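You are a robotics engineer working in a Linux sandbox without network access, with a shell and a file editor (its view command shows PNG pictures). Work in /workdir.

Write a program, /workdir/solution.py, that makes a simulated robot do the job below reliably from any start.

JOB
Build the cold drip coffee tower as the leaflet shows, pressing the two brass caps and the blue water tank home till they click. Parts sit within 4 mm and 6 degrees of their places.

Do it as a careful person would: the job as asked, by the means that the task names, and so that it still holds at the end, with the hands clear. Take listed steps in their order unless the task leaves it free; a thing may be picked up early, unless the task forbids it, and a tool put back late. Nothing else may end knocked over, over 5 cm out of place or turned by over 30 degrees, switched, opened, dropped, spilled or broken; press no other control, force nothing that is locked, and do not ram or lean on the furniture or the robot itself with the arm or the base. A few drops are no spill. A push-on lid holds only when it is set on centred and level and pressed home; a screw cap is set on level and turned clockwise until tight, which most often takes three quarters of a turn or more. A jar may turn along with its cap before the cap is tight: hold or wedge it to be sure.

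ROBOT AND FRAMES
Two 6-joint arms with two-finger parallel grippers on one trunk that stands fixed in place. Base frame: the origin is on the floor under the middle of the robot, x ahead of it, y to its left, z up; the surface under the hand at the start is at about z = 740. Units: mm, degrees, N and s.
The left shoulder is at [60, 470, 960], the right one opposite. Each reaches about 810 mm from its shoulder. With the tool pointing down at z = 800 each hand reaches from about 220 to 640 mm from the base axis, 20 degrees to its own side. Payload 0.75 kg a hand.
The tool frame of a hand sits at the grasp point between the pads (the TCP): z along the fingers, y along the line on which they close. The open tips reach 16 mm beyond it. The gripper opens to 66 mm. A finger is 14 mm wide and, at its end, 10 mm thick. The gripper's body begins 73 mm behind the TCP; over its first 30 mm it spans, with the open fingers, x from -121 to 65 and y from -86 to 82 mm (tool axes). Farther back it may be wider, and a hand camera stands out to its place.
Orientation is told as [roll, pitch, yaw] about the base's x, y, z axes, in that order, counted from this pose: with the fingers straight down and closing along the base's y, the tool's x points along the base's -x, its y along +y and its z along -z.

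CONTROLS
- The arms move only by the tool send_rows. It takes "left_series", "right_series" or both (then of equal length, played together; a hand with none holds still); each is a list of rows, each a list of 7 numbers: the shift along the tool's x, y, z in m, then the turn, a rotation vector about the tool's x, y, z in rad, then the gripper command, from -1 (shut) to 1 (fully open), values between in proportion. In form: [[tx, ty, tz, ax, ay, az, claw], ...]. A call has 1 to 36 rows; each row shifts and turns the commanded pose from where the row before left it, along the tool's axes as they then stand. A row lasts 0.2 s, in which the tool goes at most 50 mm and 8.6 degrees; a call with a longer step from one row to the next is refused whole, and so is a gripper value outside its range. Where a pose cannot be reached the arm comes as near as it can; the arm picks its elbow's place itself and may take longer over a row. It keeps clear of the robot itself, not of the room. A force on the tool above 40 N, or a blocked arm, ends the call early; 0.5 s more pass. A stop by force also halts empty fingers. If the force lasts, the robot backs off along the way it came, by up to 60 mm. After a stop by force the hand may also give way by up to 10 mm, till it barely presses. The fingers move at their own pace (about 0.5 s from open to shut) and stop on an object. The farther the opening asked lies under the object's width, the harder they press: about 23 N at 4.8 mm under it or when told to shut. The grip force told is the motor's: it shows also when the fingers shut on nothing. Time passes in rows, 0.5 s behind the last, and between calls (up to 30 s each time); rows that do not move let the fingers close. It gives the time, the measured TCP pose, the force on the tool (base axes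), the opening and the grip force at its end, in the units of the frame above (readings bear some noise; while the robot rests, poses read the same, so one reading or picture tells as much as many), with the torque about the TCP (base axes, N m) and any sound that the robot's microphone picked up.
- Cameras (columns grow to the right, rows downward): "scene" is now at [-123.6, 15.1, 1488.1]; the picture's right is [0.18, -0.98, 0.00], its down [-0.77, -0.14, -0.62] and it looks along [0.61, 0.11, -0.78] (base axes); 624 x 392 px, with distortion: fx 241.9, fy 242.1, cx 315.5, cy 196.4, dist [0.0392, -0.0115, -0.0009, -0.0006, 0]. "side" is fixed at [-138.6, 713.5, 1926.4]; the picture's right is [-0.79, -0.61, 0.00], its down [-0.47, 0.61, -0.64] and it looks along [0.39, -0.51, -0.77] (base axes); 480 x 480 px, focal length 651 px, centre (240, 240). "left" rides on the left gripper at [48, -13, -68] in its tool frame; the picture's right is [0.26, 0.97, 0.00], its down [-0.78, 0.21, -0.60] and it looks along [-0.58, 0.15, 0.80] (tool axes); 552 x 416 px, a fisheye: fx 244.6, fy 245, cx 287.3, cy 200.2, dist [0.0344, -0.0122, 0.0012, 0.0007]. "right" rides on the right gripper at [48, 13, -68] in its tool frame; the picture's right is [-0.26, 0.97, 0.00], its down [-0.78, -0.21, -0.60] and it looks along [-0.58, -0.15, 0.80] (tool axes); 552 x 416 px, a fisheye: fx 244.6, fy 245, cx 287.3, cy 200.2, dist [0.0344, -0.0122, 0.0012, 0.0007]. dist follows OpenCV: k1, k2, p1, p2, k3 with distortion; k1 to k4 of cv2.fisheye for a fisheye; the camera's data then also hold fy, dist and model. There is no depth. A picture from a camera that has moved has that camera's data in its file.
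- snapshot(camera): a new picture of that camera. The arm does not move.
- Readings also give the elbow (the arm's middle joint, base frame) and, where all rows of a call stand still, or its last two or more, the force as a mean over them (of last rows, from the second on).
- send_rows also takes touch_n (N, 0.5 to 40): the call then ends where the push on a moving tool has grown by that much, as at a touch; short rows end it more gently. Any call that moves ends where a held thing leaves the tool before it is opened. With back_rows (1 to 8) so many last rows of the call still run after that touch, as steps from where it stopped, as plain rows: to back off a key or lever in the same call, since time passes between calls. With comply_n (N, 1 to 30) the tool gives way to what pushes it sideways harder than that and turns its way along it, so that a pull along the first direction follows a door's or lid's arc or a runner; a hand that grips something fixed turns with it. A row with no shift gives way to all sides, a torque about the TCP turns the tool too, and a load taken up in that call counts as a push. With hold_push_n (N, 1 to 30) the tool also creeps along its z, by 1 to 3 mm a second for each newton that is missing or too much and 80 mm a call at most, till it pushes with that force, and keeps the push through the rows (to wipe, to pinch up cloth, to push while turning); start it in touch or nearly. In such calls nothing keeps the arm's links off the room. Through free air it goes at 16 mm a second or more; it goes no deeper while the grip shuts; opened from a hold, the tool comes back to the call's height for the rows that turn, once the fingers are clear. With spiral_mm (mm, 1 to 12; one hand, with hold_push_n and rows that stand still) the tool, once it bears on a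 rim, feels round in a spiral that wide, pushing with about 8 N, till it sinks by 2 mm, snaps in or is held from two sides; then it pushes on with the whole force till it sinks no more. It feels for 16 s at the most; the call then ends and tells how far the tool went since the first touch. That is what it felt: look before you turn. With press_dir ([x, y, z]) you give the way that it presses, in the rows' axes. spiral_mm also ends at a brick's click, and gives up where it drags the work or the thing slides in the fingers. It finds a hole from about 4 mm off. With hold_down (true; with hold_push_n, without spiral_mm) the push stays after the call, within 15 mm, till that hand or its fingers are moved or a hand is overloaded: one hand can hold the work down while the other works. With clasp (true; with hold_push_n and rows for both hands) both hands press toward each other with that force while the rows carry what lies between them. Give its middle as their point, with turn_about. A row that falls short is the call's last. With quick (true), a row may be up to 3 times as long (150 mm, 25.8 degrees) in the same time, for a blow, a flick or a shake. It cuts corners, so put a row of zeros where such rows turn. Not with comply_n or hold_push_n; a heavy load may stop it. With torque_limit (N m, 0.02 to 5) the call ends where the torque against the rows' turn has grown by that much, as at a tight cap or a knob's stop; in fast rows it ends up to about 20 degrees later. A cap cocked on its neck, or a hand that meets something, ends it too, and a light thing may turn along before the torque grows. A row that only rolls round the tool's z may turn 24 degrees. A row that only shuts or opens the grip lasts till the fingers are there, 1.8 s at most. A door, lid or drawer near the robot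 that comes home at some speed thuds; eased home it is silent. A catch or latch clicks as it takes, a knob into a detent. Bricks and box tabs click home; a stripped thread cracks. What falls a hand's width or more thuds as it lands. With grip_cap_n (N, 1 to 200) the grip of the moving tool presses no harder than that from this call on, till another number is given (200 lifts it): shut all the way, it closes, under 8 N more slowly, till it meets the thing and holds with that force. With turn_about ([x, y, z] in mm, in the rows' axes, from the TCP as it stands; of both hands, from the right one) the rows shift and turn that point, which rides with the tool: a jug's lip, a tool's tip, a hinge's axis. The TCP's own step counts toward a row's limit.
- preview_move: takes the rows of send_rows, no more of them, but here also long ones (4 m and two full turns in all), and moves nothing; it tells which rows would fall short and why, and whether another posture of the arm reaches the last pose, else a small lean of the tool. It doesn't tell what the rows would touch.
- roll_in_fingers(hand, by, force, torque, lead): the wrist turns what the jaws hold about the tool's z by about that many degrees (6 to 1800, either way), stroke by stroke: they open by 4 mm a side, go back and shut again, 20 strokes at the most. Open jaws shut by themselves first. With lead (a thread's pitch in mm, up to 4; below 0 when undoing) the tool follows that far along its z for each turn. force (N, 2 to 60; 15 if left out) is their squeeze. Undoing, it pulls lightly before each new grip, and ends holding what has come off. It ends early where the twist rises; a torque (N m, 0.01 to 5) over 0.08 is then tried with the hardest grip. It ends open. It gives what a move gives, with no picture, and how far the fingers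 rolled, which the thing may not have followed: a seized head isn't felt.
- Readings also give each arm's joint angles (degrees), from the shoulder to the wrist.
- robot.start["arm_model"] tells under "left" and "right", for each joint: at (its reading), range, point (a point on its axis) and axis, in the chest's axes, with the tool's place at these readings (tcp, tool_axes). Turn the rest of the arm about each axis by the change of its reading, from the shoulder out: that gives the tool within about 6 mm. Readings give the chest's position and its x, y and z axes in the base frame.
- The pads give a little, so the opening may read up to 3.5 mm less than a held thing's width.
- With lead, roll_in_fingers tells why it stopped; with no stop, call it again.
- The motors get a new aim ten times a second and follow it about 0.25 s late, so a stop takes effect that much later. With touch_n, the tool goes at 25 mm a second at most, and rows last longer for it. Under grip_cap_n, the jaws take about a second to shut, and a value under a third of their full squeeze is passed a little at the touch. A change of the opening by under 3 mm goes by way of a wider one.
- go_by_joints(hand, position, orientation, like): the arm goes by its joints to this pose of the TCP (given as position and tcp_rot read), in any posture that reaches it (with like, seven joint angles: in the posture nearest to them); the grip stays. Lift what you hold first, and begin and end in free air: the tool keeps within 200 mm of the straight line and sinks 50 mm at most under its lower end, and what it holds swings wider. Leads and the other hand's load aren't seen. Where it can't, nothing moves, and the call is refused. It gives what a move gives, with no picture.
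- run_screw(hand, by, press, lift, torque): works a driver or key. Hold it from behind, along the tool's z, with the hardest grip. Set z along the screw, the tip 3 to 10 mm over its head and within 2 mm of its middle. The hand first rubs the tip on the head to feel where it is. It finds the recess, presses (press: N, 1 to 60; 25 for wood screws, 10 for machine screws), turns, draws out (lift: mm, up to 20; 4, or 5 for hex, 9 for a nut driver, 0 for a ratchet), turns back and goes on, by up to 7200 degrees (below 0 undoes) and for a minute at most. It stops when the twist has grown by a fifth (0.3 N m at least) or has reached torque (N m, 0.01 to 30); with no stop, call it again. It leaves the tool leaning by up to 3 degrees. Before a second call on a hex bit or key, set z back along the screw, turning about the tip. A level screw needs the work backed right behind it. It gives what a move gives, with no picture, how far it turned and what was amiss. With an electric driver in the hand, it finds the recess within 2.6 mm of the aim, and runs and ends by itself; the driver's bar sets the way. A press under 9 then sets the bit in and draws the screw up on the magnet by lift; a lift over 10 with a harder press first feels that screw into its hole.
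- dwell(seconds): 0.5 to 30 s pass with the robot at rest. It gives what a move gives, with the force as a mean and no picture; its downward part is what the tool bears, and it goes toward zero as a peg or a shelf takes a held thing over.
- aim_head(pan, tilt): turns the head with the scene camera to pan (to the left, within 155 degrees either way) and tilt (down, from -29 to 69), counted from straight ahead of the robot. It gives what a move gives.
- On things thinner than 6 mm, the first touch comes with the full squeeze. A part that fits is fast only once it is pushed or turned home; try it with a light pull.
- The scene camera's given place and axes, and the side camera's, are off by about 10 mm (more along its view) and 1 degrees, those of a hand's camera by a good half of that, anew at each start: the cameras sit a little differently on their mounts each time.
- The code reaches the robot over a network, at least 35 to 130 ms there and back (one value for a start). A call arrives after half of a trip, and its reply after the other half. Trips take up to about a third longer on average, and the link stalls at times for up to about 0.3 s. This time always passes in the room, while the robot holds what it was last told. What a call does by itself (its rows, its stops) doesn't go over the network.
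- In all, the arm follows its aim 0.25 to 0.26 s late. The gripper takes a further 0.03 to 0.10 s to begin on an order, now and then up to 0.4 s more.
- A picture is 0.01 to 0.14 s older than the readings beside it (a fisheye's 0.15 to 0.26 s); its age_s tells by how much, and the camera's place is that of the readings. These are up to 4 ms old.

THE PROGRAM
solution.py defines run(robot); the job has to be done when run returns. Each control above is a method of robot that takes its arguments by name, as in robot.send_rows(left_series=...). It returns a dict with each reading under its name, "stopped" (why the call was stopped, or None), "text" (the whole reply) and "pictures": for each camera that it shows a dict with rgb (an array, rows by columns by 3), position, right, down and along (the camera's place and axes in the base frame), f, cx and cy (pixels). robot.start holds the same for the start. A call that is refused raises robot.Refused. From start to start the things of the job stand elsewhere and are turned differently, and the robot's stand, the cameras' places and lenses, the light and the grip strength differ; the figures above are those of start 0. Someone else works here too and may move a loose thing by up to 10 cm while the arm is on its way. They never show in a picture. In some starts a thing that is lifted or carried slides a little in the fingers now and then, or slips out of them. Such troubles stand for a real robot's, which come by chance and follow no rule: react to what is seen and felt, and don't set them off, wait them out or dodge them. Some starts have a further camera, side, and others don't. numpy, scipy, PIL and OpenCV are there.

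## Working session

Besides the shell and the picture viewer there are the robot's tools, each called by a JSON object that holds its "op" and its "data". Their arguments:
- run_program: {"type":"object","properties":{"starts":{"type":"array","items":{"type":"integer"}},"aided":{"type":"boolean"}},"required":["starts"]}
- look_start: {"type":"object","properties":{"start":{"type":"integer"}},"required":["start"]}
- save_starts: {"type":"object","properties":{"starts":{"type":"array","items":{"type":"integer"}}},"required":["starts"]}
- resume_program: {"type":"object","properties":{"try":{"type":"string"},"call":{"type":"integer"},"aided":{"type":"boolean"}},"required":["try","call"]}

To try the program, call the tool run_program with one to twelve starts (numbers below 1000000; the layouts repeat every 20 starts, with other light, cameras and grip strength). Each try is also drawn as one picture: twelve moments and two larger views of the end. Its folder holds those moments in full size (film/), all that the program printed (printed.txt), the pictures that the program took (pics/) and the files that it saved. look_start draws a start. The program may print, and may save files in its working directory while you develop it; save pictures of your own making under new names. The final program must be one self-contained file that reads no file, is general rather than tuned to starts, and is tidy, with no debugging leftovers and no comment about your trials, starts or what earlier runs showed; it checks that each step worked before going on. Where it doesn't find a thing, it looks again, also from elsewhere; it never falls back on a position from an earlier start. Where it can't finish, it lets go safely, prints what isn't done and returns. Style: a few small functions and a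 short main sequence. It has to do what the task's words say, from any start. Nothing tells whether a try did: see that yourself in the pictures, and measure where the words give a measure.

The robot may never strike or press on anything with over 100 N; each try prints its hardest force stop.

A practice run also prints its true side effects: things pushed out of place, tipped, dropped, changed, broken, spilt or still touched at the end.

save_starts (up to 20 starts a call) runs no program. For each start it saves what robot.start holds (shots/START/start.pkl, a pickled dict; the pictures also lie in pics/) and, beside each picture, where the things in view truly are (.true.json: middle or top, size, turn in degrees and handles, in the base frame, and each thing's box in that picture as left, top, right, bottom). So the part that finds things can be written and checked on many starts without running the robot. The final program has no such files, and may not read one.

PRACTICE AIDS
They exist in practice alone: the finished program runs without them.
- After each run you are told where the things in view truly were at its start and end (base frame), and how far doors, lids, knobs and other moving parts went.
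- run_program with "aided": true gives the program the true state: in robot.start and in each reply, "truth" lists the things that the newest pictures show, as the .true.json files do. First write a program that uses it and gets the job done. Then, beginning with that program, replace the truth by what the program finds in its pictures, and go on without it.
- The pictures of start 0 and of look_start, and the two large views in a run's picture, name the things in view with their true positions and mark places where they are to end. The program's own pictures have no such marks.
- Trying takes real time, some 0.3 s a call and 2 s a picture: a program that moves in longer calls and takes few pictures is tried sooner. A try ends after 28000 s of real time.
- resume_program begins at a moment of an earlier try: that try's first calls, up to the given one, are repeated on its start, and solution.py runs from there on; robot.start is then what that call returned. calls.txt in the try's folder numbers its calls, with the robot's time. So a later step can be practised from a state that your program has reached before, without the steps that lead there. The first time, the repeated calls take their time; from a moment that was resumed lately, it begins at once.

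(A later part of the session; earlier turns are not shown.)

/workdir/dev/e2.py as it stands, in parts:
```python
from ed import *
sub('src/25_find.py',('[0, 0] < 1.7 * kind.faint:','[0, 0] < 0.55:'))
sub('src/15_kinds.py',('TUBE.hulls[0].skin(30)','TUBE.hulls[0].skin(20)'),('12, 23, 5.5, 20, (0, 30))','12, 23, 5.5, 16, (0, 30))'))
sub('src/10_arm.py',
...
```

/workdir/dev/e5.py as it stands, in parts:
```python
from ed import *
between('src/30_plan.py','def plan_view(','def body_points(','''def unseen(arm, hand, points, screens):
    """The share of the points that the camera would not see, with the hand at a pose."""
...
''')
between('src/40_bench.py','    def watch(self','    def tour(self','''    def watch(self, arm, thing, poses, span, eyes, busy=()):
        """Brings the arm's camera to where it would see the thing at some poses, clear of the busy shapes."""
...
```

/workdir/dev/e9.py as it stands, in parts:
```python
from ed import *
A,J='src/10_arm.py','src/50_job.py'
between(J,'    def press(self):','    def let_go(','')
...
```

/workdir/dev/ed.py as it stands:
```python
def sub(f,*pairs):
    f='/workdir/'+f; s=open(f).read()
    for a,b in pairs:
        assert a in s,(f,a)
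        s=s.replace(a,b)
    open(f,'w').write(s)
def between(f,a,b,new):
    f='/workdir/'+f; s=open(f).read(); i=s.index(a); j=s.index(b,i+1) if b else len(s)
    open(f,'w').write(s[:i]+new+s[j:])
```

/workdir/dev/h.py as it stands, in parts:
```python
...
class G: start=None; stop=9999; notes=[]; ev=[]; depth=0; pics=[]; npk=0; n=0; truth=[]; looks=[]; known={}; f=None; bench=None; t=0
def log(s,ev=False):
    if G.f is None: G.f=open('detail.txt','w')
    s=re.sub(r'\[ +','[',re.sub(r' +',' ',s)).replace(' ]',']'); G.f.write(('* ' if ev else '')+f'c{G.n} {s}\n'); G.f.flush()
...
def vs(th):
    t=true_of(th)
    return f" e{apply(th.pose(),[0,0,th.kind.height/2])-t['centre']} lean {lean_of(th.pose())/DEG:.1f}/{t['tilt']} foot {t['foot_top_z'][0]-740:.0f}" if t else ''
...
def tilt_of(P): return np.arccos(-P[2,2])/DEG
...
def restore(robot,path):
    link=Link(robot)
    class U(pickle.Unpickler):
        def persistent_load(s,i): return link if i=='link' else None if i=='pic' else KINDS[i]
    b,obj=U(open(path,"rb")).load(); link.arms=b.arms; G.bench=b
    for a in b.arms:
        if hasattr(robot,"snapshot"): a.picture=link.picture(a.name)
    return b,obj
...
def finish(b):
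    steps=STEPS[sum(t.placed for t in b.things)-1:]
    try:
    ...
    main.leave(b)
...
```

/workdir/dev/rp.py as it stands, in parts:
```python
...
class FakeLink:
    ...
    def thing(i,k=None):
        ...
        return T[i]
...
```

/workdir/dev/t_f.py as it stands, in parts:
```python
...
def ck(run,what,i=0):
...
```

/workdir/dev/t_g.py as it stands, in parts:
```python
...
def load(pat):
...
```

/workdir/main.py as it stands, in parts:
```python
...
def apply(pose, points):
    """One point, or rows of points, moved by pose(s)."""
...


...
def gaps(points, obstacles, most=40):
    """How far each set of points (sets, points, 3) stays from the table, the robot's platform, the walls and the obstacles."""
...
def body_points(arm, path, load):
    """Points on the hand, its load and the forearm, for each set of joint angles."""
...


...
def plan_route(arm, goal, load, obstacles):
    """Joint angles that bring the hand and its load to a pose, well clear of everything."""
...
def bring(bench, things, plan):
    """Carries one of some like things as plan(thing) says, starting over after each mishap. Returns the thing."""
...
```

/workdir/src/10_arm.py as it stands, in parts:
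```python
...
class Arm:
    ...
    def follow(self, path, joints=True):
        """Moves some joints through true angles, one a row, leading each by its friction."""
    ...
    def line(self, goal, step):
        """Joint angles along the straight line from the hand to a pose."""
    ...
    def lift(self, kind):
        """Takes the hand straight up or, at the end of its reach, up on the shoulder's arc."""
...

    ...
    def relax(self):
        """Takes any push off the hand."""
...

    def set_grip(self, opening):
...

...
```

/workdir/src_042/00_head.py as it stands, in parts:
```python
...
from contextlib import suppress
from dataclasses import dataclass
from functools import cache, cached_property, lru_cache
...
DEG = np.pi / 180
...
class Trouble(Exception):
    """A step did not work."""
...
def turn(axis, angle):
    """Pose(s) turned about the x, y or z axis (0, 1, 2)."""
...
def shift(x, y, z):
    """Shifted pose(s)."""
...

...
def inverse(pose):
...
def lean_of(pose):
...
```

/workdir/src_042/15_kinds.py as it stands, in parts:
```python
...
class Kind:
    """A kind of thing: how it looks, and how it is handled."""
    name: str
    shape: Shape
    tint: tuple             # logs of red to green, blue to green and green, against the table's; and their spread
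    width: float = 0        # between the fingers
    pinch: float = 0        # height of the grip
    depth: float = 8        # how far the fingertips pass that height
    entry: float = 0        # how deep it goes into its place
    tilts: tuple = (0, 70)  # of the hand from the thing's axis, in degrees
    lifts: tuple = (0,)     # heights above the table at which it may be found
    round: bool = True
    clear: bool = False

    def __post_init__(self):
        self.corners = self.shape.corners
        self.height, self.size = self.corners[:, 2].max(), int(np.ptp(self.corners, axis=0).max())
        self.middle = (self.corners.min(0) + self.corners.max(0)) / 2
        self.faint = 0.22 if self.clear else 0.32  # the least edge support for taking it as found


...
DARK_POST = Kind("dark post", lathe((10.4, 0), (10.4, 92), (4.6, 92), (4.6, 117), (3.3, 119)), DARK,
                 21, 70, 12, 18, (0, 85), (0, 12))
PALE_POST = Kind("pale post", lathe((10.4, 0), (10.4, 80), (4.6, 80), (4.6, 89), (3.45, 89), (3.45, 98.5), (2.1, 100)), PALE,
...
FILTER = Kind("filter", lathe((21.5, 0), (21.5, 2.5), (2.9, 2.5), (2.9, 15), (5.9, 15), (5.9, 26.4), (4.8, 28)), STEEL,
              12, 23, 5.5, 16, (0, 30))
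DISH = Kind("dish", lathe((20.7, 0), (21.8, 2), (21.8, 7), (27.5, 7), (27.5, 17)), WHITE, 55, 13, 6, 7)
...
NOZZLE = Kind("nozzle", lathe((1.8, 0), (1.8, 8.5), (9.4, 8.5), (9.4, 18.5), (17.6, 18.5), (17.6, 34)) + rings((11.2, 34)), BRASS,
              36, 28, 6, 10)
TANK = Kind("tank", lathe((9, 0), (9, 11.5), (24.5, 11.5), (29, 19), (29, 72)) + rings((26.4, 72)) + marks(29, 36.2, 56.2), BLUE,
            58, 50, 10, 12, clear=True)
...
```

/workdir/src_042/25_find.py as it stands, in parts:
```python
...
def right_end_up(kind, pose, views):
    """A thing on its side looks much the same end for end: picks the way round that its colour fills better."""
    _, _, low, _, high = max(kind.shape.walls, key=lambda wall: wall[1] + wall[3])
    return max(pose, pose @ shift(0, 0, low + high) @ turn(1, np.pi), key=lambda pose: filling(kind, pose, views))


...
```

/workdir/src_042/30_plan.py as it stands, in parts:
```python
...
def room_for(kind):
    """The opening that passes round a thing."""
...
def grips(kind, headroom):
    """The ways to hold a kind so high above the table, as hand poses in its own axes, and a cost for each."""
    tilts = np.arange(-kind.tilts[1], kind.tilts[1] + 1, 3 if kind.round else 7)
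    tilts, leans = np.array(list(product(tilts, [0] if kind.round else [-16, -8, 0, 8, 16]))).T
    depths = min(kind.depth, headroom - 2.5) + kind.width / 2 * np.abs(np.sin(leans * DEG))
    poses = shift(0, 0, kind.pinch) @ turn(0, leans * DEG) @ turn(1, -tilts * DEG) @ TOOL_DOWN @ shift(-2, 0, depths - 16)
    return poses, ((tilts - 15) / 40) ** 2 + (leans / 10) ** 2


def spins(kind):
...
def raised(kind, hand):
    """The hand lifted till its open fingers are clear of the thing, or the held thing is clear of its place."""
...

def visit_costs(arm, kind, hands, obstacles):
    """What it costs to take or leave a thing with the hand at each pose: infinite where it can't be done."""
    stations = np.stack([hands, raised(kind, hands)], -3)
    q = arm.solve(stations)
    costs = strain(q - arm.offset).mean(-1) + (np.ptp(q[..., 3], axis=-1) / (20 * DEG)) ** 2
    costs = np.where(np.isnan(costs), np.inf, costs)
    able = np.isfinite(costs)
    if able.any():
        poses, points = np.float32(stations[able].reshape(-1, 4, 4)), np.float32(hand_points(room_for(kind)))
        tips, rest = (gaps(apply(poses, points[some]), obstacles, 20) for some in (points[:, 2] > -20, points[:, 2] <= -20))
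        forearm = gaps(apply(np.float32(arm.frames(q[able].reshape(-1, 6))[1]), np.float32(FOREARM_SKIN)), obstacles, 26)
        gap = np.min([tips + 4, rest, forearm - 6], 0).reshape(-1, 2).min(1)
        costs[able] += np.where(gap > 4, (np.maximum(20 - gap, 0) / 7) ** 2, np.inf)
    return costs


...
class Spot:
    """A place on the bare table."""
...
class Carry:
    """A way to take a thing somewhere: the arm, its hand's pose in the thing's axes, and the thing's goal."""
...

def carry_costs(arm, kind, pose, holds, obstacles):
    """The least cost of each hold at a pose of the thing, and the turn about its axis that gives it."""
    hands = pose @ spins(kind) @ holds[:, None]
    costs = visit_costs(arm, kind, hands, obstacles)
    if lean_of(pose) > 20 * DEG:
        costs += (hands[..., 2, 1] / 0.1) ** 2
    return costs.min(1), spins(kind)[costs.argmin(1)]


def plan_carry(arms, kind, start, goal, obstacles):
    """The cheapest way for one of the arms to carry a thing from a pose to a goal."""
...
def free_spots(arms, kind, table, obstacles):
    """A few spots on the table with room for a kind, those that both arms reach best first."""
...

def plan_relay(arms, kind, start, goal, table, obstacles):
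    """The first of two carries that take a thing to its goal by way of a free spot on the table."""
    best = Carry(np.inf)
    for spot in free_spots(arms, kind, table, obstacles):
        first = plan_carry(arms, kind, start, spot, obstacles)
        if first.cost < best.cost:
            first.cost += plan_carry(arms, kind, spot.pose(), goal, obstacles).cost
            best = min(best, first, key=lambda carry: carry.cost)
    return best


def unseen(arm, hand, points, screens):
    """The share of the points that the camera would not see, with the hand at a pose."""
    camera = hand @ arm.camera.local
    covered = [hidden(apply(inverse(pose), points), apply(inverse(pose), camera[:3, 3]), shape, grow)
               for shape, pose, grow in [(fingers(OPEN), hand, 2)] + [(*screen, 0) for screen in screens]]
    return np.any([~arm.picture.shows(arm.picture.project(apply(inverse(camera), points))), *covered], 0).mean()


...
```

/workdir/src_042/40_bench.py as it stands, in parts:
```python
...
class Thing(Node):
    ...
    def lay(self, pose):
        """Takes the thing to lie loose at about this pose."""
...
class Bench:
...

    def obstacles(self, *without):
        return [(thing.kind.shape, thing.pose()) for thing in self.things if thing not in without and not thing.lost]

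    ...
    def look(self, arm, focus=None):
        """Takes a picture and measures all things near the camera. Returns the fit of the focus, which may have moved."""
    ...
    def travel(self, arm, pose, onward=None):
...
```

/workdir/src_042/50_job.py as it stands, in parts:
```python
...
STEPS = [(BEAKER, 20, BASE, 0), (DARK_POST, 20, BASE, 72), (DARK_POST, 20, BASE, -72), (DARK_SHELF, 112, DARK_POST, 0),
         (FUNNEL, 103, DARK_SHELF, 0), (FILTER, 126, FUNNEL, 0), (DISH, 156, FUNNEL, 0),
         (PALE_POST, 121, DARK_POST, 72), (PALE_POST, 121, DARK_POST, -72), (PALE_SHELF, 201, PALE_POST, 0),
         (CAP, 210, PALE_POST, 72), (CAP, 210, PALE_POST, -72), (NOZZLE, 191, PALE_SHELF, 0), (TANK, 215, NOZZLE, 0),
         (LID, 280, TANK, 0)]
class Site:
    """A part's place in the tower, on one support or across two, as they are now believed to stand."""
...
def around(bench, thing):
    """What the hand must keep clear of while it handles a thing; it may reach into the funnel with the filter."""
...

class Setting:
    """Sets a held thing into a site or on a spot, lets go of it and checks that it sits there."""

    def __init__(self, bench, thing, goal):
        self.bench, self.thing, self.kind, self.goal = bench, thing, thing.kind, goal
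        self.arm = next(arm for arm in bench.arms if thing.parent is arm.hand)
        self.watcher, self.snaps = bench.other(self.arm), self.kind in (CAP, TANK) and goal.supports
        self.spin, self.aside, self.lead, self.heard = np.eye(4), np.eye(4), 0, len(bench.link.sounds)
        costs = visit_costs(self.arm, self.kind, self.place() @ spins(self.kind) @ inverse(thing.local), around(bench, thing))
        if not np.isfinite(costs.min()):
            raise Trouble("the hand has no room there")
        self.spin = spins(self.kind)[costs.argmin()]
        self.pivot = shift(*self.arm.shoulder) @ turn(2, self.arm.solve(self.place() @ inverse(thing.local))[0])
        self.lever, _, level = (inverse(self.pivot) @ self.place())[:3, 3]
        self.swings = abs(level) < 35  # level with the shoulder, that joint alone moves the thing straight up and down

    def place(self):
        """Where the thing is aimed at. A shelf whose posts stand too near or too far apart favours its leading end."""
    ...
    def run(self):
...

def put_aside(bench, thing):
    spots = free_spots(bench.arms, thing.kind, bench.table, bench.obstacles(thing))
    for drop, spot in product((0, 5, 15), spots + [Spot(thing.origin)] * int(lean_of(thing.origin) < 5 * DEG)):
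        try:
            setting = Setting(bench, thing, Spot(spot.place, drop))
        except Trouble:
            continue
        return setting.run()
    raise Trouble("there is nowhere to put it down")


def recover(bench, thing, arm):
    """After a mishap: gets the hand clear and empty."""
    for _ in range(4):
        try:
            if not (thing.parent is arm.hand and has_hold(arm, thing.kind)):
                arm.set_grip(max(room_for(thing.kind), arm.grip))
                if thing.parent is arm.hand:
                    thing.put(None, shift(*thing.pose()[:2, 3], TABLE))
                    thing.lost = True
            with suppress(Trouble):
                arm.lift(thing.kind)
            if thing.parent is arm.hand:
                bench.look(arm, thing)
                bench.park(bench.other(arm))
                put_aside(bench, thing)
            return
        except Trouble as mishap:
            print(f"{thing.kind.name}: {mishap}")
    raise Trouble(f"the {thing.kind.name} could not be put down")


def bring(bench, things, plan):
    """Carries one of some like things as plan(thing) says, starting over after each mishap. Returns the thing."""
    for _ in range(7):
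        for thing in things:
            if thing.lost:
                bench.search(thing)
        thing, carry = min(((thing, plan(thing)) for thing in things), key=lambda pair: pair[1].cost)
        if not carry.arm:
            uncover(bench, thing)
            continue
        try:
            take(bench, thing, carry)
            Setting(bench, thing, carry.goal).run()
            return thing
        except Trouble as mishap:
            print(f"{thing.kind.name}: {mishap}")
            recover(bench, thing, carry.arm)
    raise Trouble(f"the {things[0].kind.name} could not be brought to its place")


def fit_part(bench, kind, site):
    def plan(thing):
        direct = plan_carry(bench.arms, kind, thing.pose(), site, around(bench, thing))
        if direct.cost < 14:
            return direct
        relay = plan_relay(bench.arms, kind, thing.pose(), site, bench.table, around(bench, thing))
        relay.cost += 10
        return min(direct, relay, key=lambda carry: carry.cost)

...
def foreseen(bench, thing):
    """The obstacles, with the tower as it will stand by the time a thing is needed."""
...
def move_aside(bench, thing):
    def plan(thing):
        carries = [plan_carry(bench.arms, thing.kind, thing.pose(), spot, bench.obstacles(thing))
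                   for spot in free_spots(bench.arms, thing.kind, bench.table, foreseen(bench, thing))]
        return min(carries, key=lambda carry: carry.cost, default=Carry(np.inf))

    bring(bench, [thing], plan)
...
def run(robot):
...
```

```bash
cd /workdir/dev; export OPENBLAS_NUM_THREADS=1; python3 - <<'E'
from ed import *
sub('src/00_head.py',("from dataclasses import dataclass","from dataclasses import dataclass, replace"))
sub('src/15_kinds.py',
("    tilts: tuple = (0, 70)  # of the hand from the thing's axis, in degrees","    tilt: float = 70        # the most between the hand and the thing's axis, in degrees"),
("18, (0, 85), (0, 12))","18, 85, (0, 12))"),("16, (0, 30))","16, 30)"),
("        self.faint =","        self.barrel = max(self.shape.walls, key=lambda wall: wall[1] + wall[3])[1:] if self.round else None\n        self.faint ="))
sub('src/25_find.py',("    _, _, low, _, high = max(kind.shape.walls, key=lambda wall: wall[1] + wall[3])\n","    _, low, _, high = kind.barrel\n"))
sub('src/30_plan.py',
("np.arange(-kind.tilts[1], kind.tilts[1] + 1,","np.arange(-kind.tilt, kind.tilt + 1,"),
("def visit_costs(arm, kind, hands, obstacles):","def visit_costs(arm, kind, hands, obstacles, least):"),
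("np.where(gap > 4, ","np.where(gap > least, "),
("def carry_costs(arm, kind, pose, holds, obstacles):","def carry_costs(arm, kind, pose, holds, obstacles, least=4):"),
("visit_costs(arm, kind, hands, obstacles)\n","visit_costs(arm, kind, hands, obstacles, least)\n"),
("def unseen(",'''def plan_turn(arms, kind, start, table, obstacles):
    """A carry that lays a thing standing on its head on its side."""
    radius, low, _, high = kind.barrel
    upturned = replace(kind, pinch=(3 * low + high) / 4, tilt=180)
    lying = shift(0, 0, radius) @ turn(1, np.pi / 2) @ shift(0, 0, -upturned.pinch)
    spots = [Spot(spot.place @ turn(2, yaw * DEG) @ lying) for spot in free_spots(arms, kind, table, obstacles) for yaw in range(0, 360, 45)]
    return cheapest(plan_carry(arms, upturned, start, spot, obstacles) for spot in spots)


def unseen('''),
("def carry_costs(",'''def cheapest(carries):
    return min(carries, key=lambda carry: carry.cost, default=Carry(np.inf))


def carry_costs('''),
("best = min(best, first, key=lambda carry: carry.cost)","best = cheapest([best, first])"))
sub('src/50_job.py',
('''        self.arm = next(arm for arm in bench.arms if thing.parent is arm.hand)
''','''        self.arm = bench.holder(thing)
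'''),
('''        costs = visit_costs(self.arm, self.kind, self.place() @ spins(self.kind) @ inverse(thing.local), around(bench, thing))
        if not np.isfinite(costs.min()):
            raise Trouble("the hand has no room there")
        self.spin = spins(self.kind)[costs.argmin()]
''','''        self.spin = best_spin(bench, thing, self.place())
'''),
("class Setting:",'''def best_spin(bench, thing, place):
    """The turn about its own axis with which a held thing is best left at a place."""
    costs, turns = carry_costs(bench.holder(thing), thing.kind, place, inverse(thing.local)[None], around(bench, thing), least=1)
    if not np.isfinite(costs[0]):
        raise Trouble("the hand has no room there")
    return turns[0]


class Setting:'''),
("        return min(direct, relay, key=lambda carry: carry.cost)","        return cheapest([direct, relay])"),
('''    def plan(thing):
        direct =''','''    def plan(thing):
        if lean_of(thing.pose()) > 120 * DEG:
            return plan_turn(bench.arms, kind, thing.pose(), bench.table, bench.obstacles(thing))
        direct ='''),
('''        carries = [plan_carry(bench.arms, thing.kind, thing.pose(), spot, bench.obstacles(thing))
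                   for spot in free_spots(bench.arms, thing.kind, bench.table, foreseen(bench, thing))]
        return min(carries, key=lambda carry: carry.cost, default=Carry(np.inf))
''','''        return cheapest(plan_carry(bench.arms, thing.kind, thing.pose(), spot, bench.obstacles(thing))
                        for spot in free_spots(bench.arms, thing.kind, bench.table, foreseen(bench, thing)))
'''),
('''            Setting(bench, thing, carry.goal).run()
            return thing''','''            if lean_of(carry.goal.pose()) > 45 * DEG:
                lay_down(bench, thing, carry.goal.pose())
            else:
                Setting(bench, thing, carry.goal).run()
            return thing'''))
between('src/50_job.py','def put_aside','def recover','''def lay_down(bench, thing, pose):
    """Leaves a held thing on the table in any attitude."""
    arm, kind = bench.holder(thing), thing.kind
    pose = pose @ best_spin(bench, thing, pose)
    bench.travel(arm, raised(kind, pose @ inverse(thing.local)), pose @ inverse(thing.local))
    bench.look(arm, thing)
    arm.follow(arm.line(pose @ inverse(thing.local), 3))
    arm.relax()
    arm.set_grip(room_for(kind))
    thing.lay(pose)
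    arm.lift(kind)
    thing.lost = not bench.look(arm, thing).good


def put_aside(bench, thing):
    """Stands a held thing on a free spot, or else lays it back as it was."""
    for drop, spot in product((0, 5), free_spots(bench.arms, thing.kind, bench.table, bench.obstacles(thing))):
        try:
            setting = Setting(bench, thing, Spot(spot.place, drop))
        except Trouble:
            continue
        return setting.run()
    lay_down(bench, thing, shift(0, 0, 2) @ thing.origin)


''')
sub('src/40_bench.py',("    def obstacles(self",'''    def holder(self, thing):
        return next(arm for arm in self.arms if thing.parent is arm.hand)

    def obstacles(self'''))
E
cd ..; python3 build.py; cd dev; cat > t_u.py <<'E'
from t_f import *
import time
b,_=ck('042_start315','nozzle')
for kind in(NOZZLE,TANK):
  th=[t for t in b.things if t.kind is kind][0]; p=th.pose()[:3,3] if kind is TANK else (361,-79)
  P=shift(p[0],p[1],740+kind.height)@turn(1,np.pi); t=time.time(); c=plan_turn(b.arms,kind,P,b.table,b.obstacles(th)); print(kind.name,c.cost,time.time()-t)
  if c.arm:
    print(c.arm.name,tilt_of(P@c.grip),tilt_of(c.grip),c.goal.pose()[:3,3]); L=c.goal.pose()
    n=sum(t.placed for t in b.things)-1
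    print(plan_carry(b.arms,kind,L,Site(b,*STEPS[n]),b.obstacles(th)).cost, plan_relay(b.arms,kind,L,Site(b,*STEPS[n]),b.table,b.obstacles(th)).cost)
E
python3 t_u.py
```

```text
nozzle 16.197731017935222 9.800932168960571
right 38.99999999999999 141.0 [314.2 -59.2 757.6]
11.912450706875944 inf
tank 10.757237031127818 4.996658563613892
right 42.00000000000001 138.0 [330.  117.8 769. ]
3.095099387528464 2.953657620296132
```

```bash
cd /workdir/dev; export OPENBLAS_NUM_THREADS=1; python3 - <<'E'
from ed import *
between('src/30_plan.py','def plan_relay','def unseen','''def plan_relay(arms, kind, start, goal, table, obstacles):
    """The first of two carries that take a thing to its goal by way of a free spot. One on its head is laid on its side there."""
    best, taken, spots = Carry(np.inf), kind, free_spots(arms, kind, table, obstacles)
    if lean_of(start) > 120 * DEG:
        radius, low, _, high = kind.barrel
        taken = replace(kind, pinch=(3 * low + high) / 4, tilt=180)
        lying = shift(0, 0, radius) @ turn(1, np.pi / 2) @ shift(0, 0, -taken.pinch)
        spots = [Spot(spot.place @ turn(2, yaw * DEG) @ lying) for spot, yaw in product(spots, range(0, 360, 45))]
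    for spot in spots:
        first = plan_carry(arms, taken, start, spot, obstacles)
        if first.cost < best.cost:
            first.cost += plan_carry(arms, kind, spot.pose(), goal, obstacles).cost
            best = cheapest([best, first])
    return best


''')
sub('src/50_job.py',('''        if lean_of(thing.pose()) > 120 * DEG:
            return plan_turn(bench.arms, kind, thing.pose(), bench.table, bench.obstacles(thing))
''',''))
E
cd ..; python3 build.py; cd dev; cat > t_u.py <<'E'
from t_f import *
import time
b,_=ck('042_start315','nozzle'); n=sum(t.placed for t in b.things)-1
for kind in(NOZZLE,):
  th=[t for t in b.things if t.kind is kind][0]; p=th.pose()[:3,3] if kind is TANK else (361,-79)
  P=shift(p[0],p[1],740+kind.height)@turn(1,np.pi); t=time.time(); c=plan_relay(b.arms,kind,P,Site(b,*STEPS[n]),b.table,b.obstacles(th)); print(kind.name,c.cost,time.time()-t)
  if c.arm:
    print(c.arm.name,tilt_of(P@c.grip),tilt_of(c.grip),c.goal.pose()[:3,3]); L=c.goal.pose()
    c=plan_carry(b.arms,kind,L,Site(b,*STEPS[n]),b.obstacles(th)); print(c.cost,c.arm.name,tilt_of(L@c.grip),tilt_of(c.grip))
E
python3 t_u.py; cat > /workdir/solution.py <<'E'
import sys; sys.path[:0]=['/workdir/dev','/workdir']
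import h
h.G.stop=400
def run(robot):
    h.run(robot,lambda r:h.finish(h.restore(r,'/workdir/runs/042_start315/ck477_nozzle.pkl')[0]))
E
sed -n 470,482p /workdir/runs/042_start315/calls.txt | cut -c1-120
```

```text
nozzle 23.98370662071426 12.079377889633179
right 42.00000000000001 138.0 [314.2 134.2 757.6]
7.71995915406483 left 33.999999999999986 56.000000000000014
470 802.6 s snapshot
471 803.9 s send_rows
472 804.0 s snapshot
473 804.9 s send_rows
474 805.9 s send_rows
475 808.1 s send_rows
476 808.1 s snapshot
477 808.4 s snapshot
478 814.5 s send_rows
479 820.3 s send_rows
480 820.4 s snapshot
481 821.4 s send_rows
482 823.3 s send_rows
```

{"op": "resume_program", "data": {"try": "042_start315", "call": 477, "aided": true}}

```text
start 315: the program ran to its end; ended at 1044 s after 123 calls; force stops 0; side effects: none; picture: runs/043_start315/film.png
truly, at the start (base frame, mm): coffee tower base middle [476.0, -115.0, 759.0], turned -89.0 degrees; dark tower post middle [509.0, 332.0, 811.0], turned -73.0 degrees; pale tower post middle [542.0, 221.0, 802.0], turned -73.0 degrees; dark tower post middle [525.0, 277.0, 811.0], turned -73.0 degrees; pale tower post middle [558.0, 166.0, 802.0], turned -73.0 degrees; dark tower shelf middle [489.0, -374.0, 758.0], turned -91.0 degrees; pale tower shelf middle [579.0, -376.0, 758.0], turned -91.0 degrees; small glass beaker middle [357.0, 126.0, 775.0], turned 83.0 degrees; amber coffee funnel middle [544.0, 40.0, 770.0], turned 17.0 degrees; steel filter disc middle [398.0, 41.0, 754.0], turned -168.0 degrees; white drip dish middle [695.0, 205.0, 748.0], turned -155.0 degrees; brass drip nozzle middle [336.0, -147.0, 757.0], turned 15.0 degrees; wooden tank lid middle [454.0, 424.0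, 753.0], turned 78.0 degrees; brass post cap middle [340.0, -207.0, 750.0], turned 48.0 degrees; brass post cap middle [289.0, -361.0, 750.0], turned -148.0 degrees; blue water tank middle [395.0, -476.0, 776.0], turned -13.0 degrees
truly, at the end (base frame, mm): coffee tower base middle [476.0, -115.0, 759.0], turned -89.0 degrees; dark tower post middle [475.0, -43.0, 819.0], turned -84.0 degrees; pale tower post middle [475.0, -43.0, 911.0], turned -78.0 degrees; dark tower post middle [477.0, -187.0, 819.0], turned -98.0 degrees; pale tower post middle [477.0, -187.0, 911.0], turned -107.0 degrees; dark tower shelf middle [477.0, -115.0, 856.0], turned -89.0 degrees; pale tower shelf middle [477.0, -115.0, 945.0], turned -90.0 degrees; small glass beaker middle [476.0, -114.0, 795.0], turned 63.0 degrees; amber coffee funnel middle [478.0, -116.0, 873.0], turned 30.0 degrees; steel filter disc middle [476.0, -115.0, 880.0], turned -152.0 degrees; white drip dish middle [478.0, -116.0, 904.0], turned -165.0 degrees; brass drip nozzle middle [477.0, -115.0, 948.0], turned -156.0 degrees; wooden tank lid middle [477.0, -116.0, 1033.0], turned 156.0 degrees; brass post cap middle [476.0, -42.0, 961.0], turned 12.0 degrees; brass post cap middle [477.0, -187.0, 960.0], turned -154.0 degrees; blue water tank middle [477.0, -115.0, 991.0], turned 8.0 degrees
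```

```bash
cd /workdir; grep -v close_views runs/043_start315/detail.txt | cut -c1-190 | head -50
```

```text
c2 == nozzle t0 cpu1
c2 take nozzle right cost 4.0 at [341.4 -147.1 740.1] lean 0 hand tilt 8/8
c5 L0 come_over r j1.8/0.2 nozzle 0.90/167 d0.3/0.0 e[5.1 -0. 0.1] lean 0.0/0 foot 0 rel [6.1 -1.4 31.2] [0.1 0.2 0.2] op 57.6 F[1. 1. 3.]
c7 L1 come_over r j0.2/0.0 nozzle 0.90/169 d0.1/0.0 e[5.2 0.1 0.1] lean 0.0/0 foot 0 rel [4.1 -0.7 29.6] [0.2 -0. 0.1] op 57.6 F[0. 1. 3.]
c9 L2 grip r j1.1/0.1 nozzle 0.90/213 d0.2/0.0 e[5.3 0.3 0.1] lean 0.0/0 foot 0 rel [0.2 0.5 0.7] [0.1 0.2 -0.3] op 57.6 F[1. 1. 4.]
* c11 TEXT stopped in row 6 (right hand): the held thing left the tool; the commanded pose is now the measured one
* c12 PRINT nozzle: stopped in row 6 (right hand): the held thing left the tool; the commanded pose is now the measured one
c14 search nozzle
* c16 MOVED nozzle [336. -147. 757.] -> [316. -131. 758.] tilt 90
c22 find nozzle 0.61 [321.4 -130.8 758.5] tilt 93 views 3
* c22 found nozzle e[5.4 0.2 0.5] lean 93.1/90 foot -7
c22 take nozzle right cost 10.1 at [333. -143.2 759.4] lean 93 hand tilt 41/52
c26 L6 come_over r j3.0/0.4 nozzle 0.89/192 d1.2/2.0 e[5.8 0.8 0.4] lean 91.2/90 foot -7 rel [21.7 0.6 22.4] [-0.6 1.8 -0.4] op 58.0 F[-3. -8. 3.]
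c28 L7 come_over r j0.7/0.1 nozzle 0.87/187 d0.6/0.6 e[6.2 1.3 0.5] lean 90.6/90 foot -7 rel [18.5 1. 23.5] [-0.2 0.4 0.3] op 58.0 F[-3. -7. 4.]
c30 L8 grip r j1.3/0.1 nozzle 0.85/201 d1.1/0.1 e[6.4 0.3 -0.] lean 90.5/90 foot -7 rel [0.1 -0.8 3.4] [0.2 0. -0.1] op 58.0 F[-1. -4. 4.]
c33 L9 take r j0.8/0.1 nozzle 0.75/182 d0.7/0.2 e[5.1 1.1 1.1] lean 90.5/90 foot 19 rel [-1. 0.2 1.9] [0.2 0.2 -0.1] op 35.3 F[4. 9. -7.]
c37 L10 change_view r j2.5/0.3 nozzle 0.86/185 d3.0/0.5 e[5.8 2.8 0.5] lean 2.9/3 foot 225 off [4.6 0.9 35.4] mis 4.7 op 35.3 F[-2. -2. 1.]
c38 L11 change_view l j2.5/0.3 nozzle 0.28/91 d0.1/0.0 e[5.8 2.8 0.5] lean 2.9/3 foot 225 off [4.6 0.9 35.4] mis 4.7
c43 L12 line_up r j0.3/0.1 nozzle 0.85/184 d0.4/0.2 e[5.5 2.5 0.8] lean 1.8/2 foot 211 off [0. -0.1 21.9] mis 0.1 op 35.3 F[-2. -5. -2.]
c44 L13 line_up l j0.5/0.1 nozzle 0.43/51 d0.4/0.0 e[5.6 2.4 0.5] lean 1.8/2 foot 211 off [0.1 -0.1 21.5] mis 0.1
c46 L14 enter r j0.4/0.1 nozzle 0.91/149 d0.3/0.2 e[5.9 2.5 -0.3] lean 0.4/0 foot 191 off [0.4 0.1 0.7] mis 0.4 op 35.3 F[-4. -7. 0.]
c48 L15 seat r j0.6/0.1 nozzle 0.89/149 d0.5/0.3 e[5.3 2.7 -0.3] lean 0.9/0 foot 191 off [0.9 0.5 0.7] mis 1.0 op 35.3 F[0. 1. 6.]
c52 L16 check r j0.7/0.1 nozzle 0.89/130 d0.4/0.1 e[5.7 2.8 -0.8] lean 1.0/0 foot 192 off [1.2 0.9 0.2] mis 1.5 op 58.3 F[1. 1. -5.]
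c53 L17 check l j0.2/0.1 nozzle 0.39/63 d0.1/0.0 e[5.7 2.8 -0.8] lean 1.0/0 foot 192 off [1.1 0.8 0.2] mis 1.4
c53 == tank t919.8 cpu7
c53 take tank right cost 0.4 at [402.4 -476.9 740.1] lean 0 hand tilt 17/17
c57 L18 come_over r j1.8/0.2 tank 0.69/458 d1.4/0.0 e[7.2 0.5 0.2] lean 0.0/0 foot 0 rel [16.2 2.3 46.1] [0.2 -0.2 0.1]
c59 L19 come_over r j0.2/0.1 tank 0.71/464 d0.6/0.0 e[6.6 0.5 0.2] lean 0.0/0 foot 0 rel [13.7 -0.1 44.9] [0.1 -0.1 0.1]
c61 L20 grip r j1.0/0.1 tank 0.75/634 d0.1/0.0 e[6.5 0.5 0.2] lean 0.0/0 foot 0 rel [-0.4 1. 0.9] [-0.1 -0.4 -0.2]
c64 L21 take r j0.2/0.1 tank 0.69/639 d0.6/0.1 e[7.6 0.2 1.1] lean 0.1/0 foot 47 rel [-0.5 0.1 -0.2] [-0.2 -0.2 -0.1] op 56.9 F[0. 1. -8.]
c67 L22 change_view r j0.6/0.2 tank 0.72/633 d0.7/0.1 e[5.6 3.1 -0.2] lean 3.1/3 foot 249 off [-1.2 -0.7 35.9] mis 1.4 op 56.9 F[-6. -5. -2.]
c68 L23 change_view l j1.5/0.3 tank 0.48/262 d0.4/0.1 e[5.4 2.9 -0.] lean 3.0/3 foot 249 off [-1.4 -0.9 36.1] mis 1.7
c73 L24 line_up r j0.5/0.1 tank 0.73/636 d0.3/0.1 e[5. 2.7 -0.2] lean 1.6/2 foot 233 off [0.8 0.1 18.8] mis 0.8 op 56.9 F[2. 0. -1.]
c74 L25 line_up l j0.5/0.0 tank 0.51/261 d0.2/0.0 e[4.9 2.6 -0.] lean 1.6/2 foot 233 off [0.7 0. 19.] mis 0.7
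c76 L26 enter r j0.2/0.1 tank 0.73/634 d0.2/0.0 e[5. 2.7 0.4] lean 0.5/1 foot 222 off [1.2 0.5 7.4] mis 1.3 op 56.9 F[2. 1. 3.]
c78 TEXT heard: snap
c79 L27 seat r j0.6/0.1 tank 0.74/632 d0.4/0.2 e[4.7 2.6 -0.7] lean 0.4/1 foot 214 off [0.5 0.1 -0.7] mis 0.5 op 56.9 F[-5. -4. 8.]
c83 L28 check r j0.9/0.1 tank 0.68/458 d0.6/0.3 e[5.4 1.8 -0.1] lean 0.1/0 foot 215 off [0.3 0.3 -0.1] mis 0.4
c84 L29 check l j0.2/0.0 tank 0.68/394 d0.2/0.2 e[5.4 1.8 -0.2] lean 0.1/0 foot 215 off [0.2 0.4 -0.2] mis 0.5
c84 == lid t973.8 cpu9
c84 take lid left cost 7.7 at [454.9 424.4 739.9] lean 0 hand tilt 56/56
c88 L30 come_over l j3.7/0.2 lid 0.81/379 d2.1/0.0 e[-1. 1.2 -0.1] lean 0.0/0 foot 0 rel [19.6 -3.9 9.6] [-0.6 0.9 -0.1] op 39.7 F[-5. 1. 3.]
c90 L31 come_over l j0.2/0.0 lid 0.80/376 d0.4/0.0 e[-1.4 1. -0.1] lean 0.0/0 foot 0 rel [20.9 1.1 10.3] [-0.6 1.2 -0.] op 39.7 F[-11. -1. 4.]
c92 L32 come_over l j0.1/0.0 lid 0.80/375 d0.1/0.0 e[-1.5 1. -0.1] lean 0.0/0 foot 0 rel [21.1 1. 10.9] [-0.4 0.8 0.2] op 39.7 F[-9. -1. 3.]
c94 L33 come_over l j0.1/0.0 lid 0.81/366 d0.2/0.0 e[-1.4 1.2 -0.1] lean 0.0/0 foot 0 rel [21.7 1.5 12.] [-0.2 0.6 0.4] op 39.7 F[-9. -1. 4.]
c96 L34 come_over l j0.0/0.0 lid 0.80/365 d0.4/0.0 e[-1.7 1. -0.1] lean 0.0/0 foot 0 rel [21.5 1. 12.6] [-0. 0.6 0.1] op 39.7 F[-10. -1. 4.]
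c99 L35 grip l j0.2/0.0 lid 0.71/401 d0.1/0.0 e[-1.7 0.9 -0.1] lean 0.0/0 foot 0 rel [1.6 -1. 2.3] [-0. -0.2 -0.1] op 39.7 F[-12. -0. 5.]
c102 L36 take l j0.0/0.0 lid 0.72/356 d0.7/0.3 e[-1.5 0.9 0.2] lean 0.4/1 foot 21 rel [-0.6 0.1 1.8] [0.3 -0.2 -0.2] op 16.7 F[12. 1. -7.]
c106 L37 change_view l j0.8/0.0 lid 0.66/355 d0.8/0.6 e[5.2 0.9 -0.7] lean 1.8/2 foot 322 off [-1. 1.7 42.3] mis 2.8 op 16.7 F[8. -10. 3.]
c107 L38 change_view r j1.5/0.1 lid 0.67/170 d1.9/0.1 e[4.4 2.5 0.1] lean 1.7/2 foot 322 off [0.1 3. 43.1] mis 3.7
```

```bash
cd /workdir/dev; export OPENBLAS_NUM_THREADS=1; cat > t_u2.py <<'E'
from t_f import *
b,_=ck('042_start315','cap',0); L=pickle.load(open('/workdir/runs/042_start315/log.pkl','rb'))
noz=[t for t in b.things if t.kind is NOZZLE][0]; print(noz.pose()[:3,3]); arm=b.arms[1]; arm.grip=44
for i in(175,176,177,178):
    print(i,gaps(body_points(arm,L[i]['q'][None],np.zeros((0,3))),[(NOZZLE.shape,shift(0,0,100)@noz.pose())] and [(NOZZLE.shape,noz.pose())],100), apply(inverse(L[i]['hand']),apply(noz.pose(),[0,0,34])))
path=plan_route(arm,L[175]['hand'],np.zeros((0,3)),b.obstacles())
P=body_points(arm,path,np.zeros((0,3))); print(norm(P-apply(noz.pose(),[0,0,26]),axis=-1).min(1))
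E
python3 t_u2.py; sed -n 417,424p /workdir/runs/042_start315/calls.txt; ls /workdir/runs/043_start315; sed -n 417,424p /workdir/runs/043_start315/calls.txt
```

```text
[ 341.4 -147.2  740.1]
175 [27.7] [-44.   17.7  40.7]
176 [32.9] [-49.4  14.6  39.2]
177 [1.7] [-58.9  12.1   8. ]
178 [32.4] [-48.2  11.6  37.5]
[243.7 244.  244.2 244.3 244.3 244.2 244.  243.8 243.5 243.  240.8 237.2 222.6 191.1 161.9 135.3 112.5  94.   78.9  64.7  54.1  47.5  45. ]
417 714.0 s send_rows
418 714.0 s snapshot
419 714.2 s snapshot
420 720.4 s send_rows
421 727.4 s send_rows
422 727.4 s snapshot
423 729.5 s send_rows
424 729.5 s snapshot
calls.txt
ck2_nozzle.pkl
ck53_tank.pkl
ck68_entertank.pkl
ck84_lid.pkl
detail.txt
events.pkl
film
film.png
log.pkl
pics
printed.txt
shots0.pkl
solution.py
417 711.1 s send_rows
418 711.2 s snapshot
419 711.4 s snapshot
420 717.6 s send_rows
421 724.7 s send_rows
422 724.7 s snapshot
423 726.8 s send_rows
424 726.8 s snapshot
```

```bash
cd /workdir; cat > dev/x_flip.py <<'E'
import h
from h import *
def upturn(b,kind):
    th=[t for t in b.things if t.kind is kind and not t.placed][0]; radius,low,_,high=kind.barrel; taken=replace(kind,pinch=(3*low+high)/4,tilt=180)
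    lying=shift(0,0,radius)@turn(1,np.pi/2)@shift(0,0,-taken.pinch)
    def plan(th):
        obs=b.obstacles(th); S=free_spots(b.arms,kind,b.table,obs)[:3]
        if lean_of(th.pose())<70*DEG: return cheapest(plan_carry(b.arms,kind,th.pose(),Spot(s.place@turn(2,y*DEG)@lying),obs) for s in S for y in range(0,360,45))
        return cheapest(plan_carry(b.arms,taken,th.pose(),Spot(s.place@shift(0,0,kind.height)@turn(1,np.pi)),obs) for s in S)
    for _ in range(4):
        if lean_of(th.pose())>150*DEG: break
        main.bring(b,[th],plan); log(f'X {kind.name} '+vs(th),True)
    th.lost=True
E
cat > /workdir/solution.py <<'E'
import sys; sys.path[:0]=['/workdir/dev','/workdir']
import h,x_flip
h.G.stop=500
def job(r):
    b=h.restore(r,'/workdir/runs/042_start315/ck477_nozzle.pkl')[0]
    x_flip.upturn(b,h.NOZZLE); x_flip.upturn(b,h.TANK); h.finish(b)
def run(robot): h.run(robot,job)
E
```

```text
(no output)
```

{"op": "resume_program", "data": {"try": "042_start315", "call": 477, "aided": true}}

```text
start 315: the program ran to its end; ended at 1534 s after 304 calls; force stops 0; side effects: none; picture: runs/044_start315/film.png
truly, at the start (base frame, mm): coffee tower base middle [476.0, -115.0, 759.0], turned -89.0 degrees; dark tower post middle [509.0, 332.0, 811.0], turned -73.0 degrees; pale tower post middle [542.0, 221.0, 802.0], turned -73.0 degrees; dark tower post middle [525.0, 277.0, 811.0], turned -73.0 degrees; pale tower post middle [558.0, 166.0, 802.0], turned -73.0 degrees; dark tower shelf middle [489.0, -374.0, 758.0], turned -91.0 degrees; pale tower shelf middle [579.0, -376.0, 758.0], turned -91.0 degrees; small glass beaker middle [357.0, 126.0, 775.0], turned 83.0 degrees; amber coffee funnel middle [544.0, 40.0, 770.0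], turned 17.0 degrees; steel filter disc middle [398.0, 41.0, 754.0], turned -168.0 degrees; white drip dish middle [695.0, 205.0, 748.0], turned -155.0 degrees; brass drip nozzle middle [336.0, -147.0, 757.0], turned 15.0 degrees; wooden tank lid middle [454.0, 424.0, 753.0], turned 78.0 degrees; brass post cap middle [340.0, -207.0, 750.0], turned 48.0 degrees; brass post cap middle [289.0, -361.0, 750.0], turned -148.0 degrees; blue water tank middle [395.0, -476.0, 776.0], turned -13.0 degrees
truly, at the end (base frame, mm): coffee tower base middle [476.0, -115.0, 759.0], turned -89.0 degrees; dark tower post middle [475.0, -43.0, 820.0], turned -83.0 degrees; pale tower post middle [475.0, -43.0, 911.0], turned -78.0 degrees; dark tower post middle [477.0, -187.0, 820.0], turned -98.0 degrees; pale tower post middle [477.0, -187.0, 911.0], turned -106.0 degrees; dark tower shelf middle [477.0, -115.0, 856.0], turned -89.0 degrees; pale tower shelf middle [476.0, -114.0, 946.0], turned -89.0 degrees; small glass beaker middle [476.0, -114.0, 795.0], turned 63.0 degrees; amber coffee funnel middle [478.0, -116.0, 873.0], turned 30.0 degrees; steel filter disc middle [477.0, -116.0, 880.0], turned -152.0 degrees; white drip dish middle [478.0, -116.0, 904.0], turned -165.0 degrees; brass drip nozzle middle [326.0, 74.0, 757.0], turned 106.0 degrees; wooden tank lid middle [454.0, 424.0, 753.0], turned 78.0 degrees; brass post cap middle [475.0, -42.0, 961.0], turned 13.0 degrees; brass post cap middle [477.0, -187.0, 960.0], turned -154.0 degrees; blue water tank middle [330.0, 74.0, 776.0], turned 17.0 degrees
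```

```bash
cd /workdir; grep  "^\*\|take \(nozzle\|tank\)\|==\|lay_down" runs/044_start315/detail.txt | cut -c1-190 | head -60
```

```text
c2 take nozzle left cost 3.3 RELAY at [341.4 -147.1 740.1] lean 0 hand tilt 50/50
c17 L5 lay_down l j3.1/0.3 nozzle 0.83/266 d3.4/0.1 e[2.9 0.6 -1.2] lean 89.9/90 foot 24 op 34.5 F[-6. 5. 3.]
c22 L6 lay_down l j2.1/0.1 nozzle 0.71/227 d7.4/0.5 e[4.3 -1.2 0.3] lean 89.6/90 foot -2 op 57.6 F[7. -7. -7.]
* c22 X nozzle e[4.3 -1.2 0.3] lean 89.6/90 foot -2
c22 take nozzle left cost 16.3 RELAY at [308.4 63.7 758.2] lean 90 hand tilt 48/138
c35 L11 lay_down l j0.0/0.0 nozzle 0.75/296 d0.3/0.0 e[4. 1. -2.2] lean 179.4/178 foot 29 op 35.1 F[-7. 8. 4.]
c40 L12 lay_down l j0.1/0.0 nozzle 0.78/237 d0.4/0.1 op 58.1 F[9. -10. -6.]
* c40 X nozzle 
c40 take tank right cost 3.0 RELAY at [402.5 -477.7 740.1] lean 0 hand tilt 50/50
c56 L18 lay_down r j0.0/0.0 tank 0.67/566 d0.1/0.2 op 56.3 F[-4. -7. 4.]
* c61 MOVED nozzle [323. 77. 786.] -> [326. 74. 757.] tilt 180
c61 L19 lay_down r j0.6/0.1 tank 0.09/486 d0.0/0.0 e[-12. -129.8 0.] lean 90.0/90 foot -4
* c61 X tank e[-12. -129.8 0.] lean 90.0/90 foot -4
* c77 found tank e[2. 0.1 0.2] lean 89.3/90 foot -4
c77 take tank left cost 10.3 RELAY at [328.1 168.8 768.8] lean 89 hand tilt 46/135
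c90 L30 lay_down l j0.0/0.0 tank 0.52/463 d0.1/0.2 e[2.9 0.6 -2.6] lean 179.4/179 foot 49 op 56.6 F[-10. 10. 3.]
c95 L31 lay_down l j1.1/0.0 tank 0.62/291 d4.3/2.7 e[2.4 0.3 -1.] lean 177.3/180 foot 0
* c95 X tank e[2.4 0.3 -1.] lean 177.3/180 foot 0
c95 == nozzle t1034.7 cpu19
* c210 MOVED pale post [475. -43. 911.] -> [480. -43. 911.] tilt 2
* c210 MOVED pale post [477. -187. 911.] -> [484. -187. 912.] tilt 4
* c210 MOVED pale shelf [476. -115. 946.] -> [484. -115. 946.] tilt 4
* c210 MOVED dish [478. -116. 904.] -> [482. -116. 905.] tilt 2
* c210 MOVED cap [476. -43. 961.] -> [481. -42. 962.] tilt 2
* c210 MOVED cap [477. -187. 960.] -> [488. -188. 961.] tilt 4
* c212 MOVED pale post [480. -43. 911.] -> [475. -43. 911.] tilt 0
* c212 MOVED pale post [484. -187. 912.] -> [477. -187. 911.] tilt 0
* c212 MOVED pale shelf [484. -115. 946.] -> [476. -115. 946.] tilt 0
* c212 MOVED cap [481. -42. 962.] -> [475. -42. 961.] tilt 0
* c212 MOVED cap [488. -188. 961.] -> [477. -187. 960.] tilt 0
* c253 MOVED pale post [477. -187. 911.] -> [479. -183. 912.] tilt 2
* c253 MOVED pale shelf [476. -115. 946.] -> [479. -111. 946.] tilt 1
* c253 MOVED cap [475. -42. 961.] -> [478. -39. 962.] tilt 1
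* c253 MOVED cap [477. -187. 960.] -> [480. -182. 961.] tilt 2
* c255 MOVED pale post [479. -183. 912.] -> [477. -187. 911.] tilt 0
* c255 MOVED pale shelf [479. -111. 946.] -> [476. -114. 946.] tilt 0
* c255 MOVED cap [478. -39. 962.] -> [475. -42. 961.] tilt 0
* c255 MOVED cap [480. -182. 961.] -> [477. -187. 960.] tilt 0
* c303 PRINT Not done the nozzle is nowhere to be seen
* c304 END looks 126 t1533.7 wall 469 cpu 56 mem 533
```

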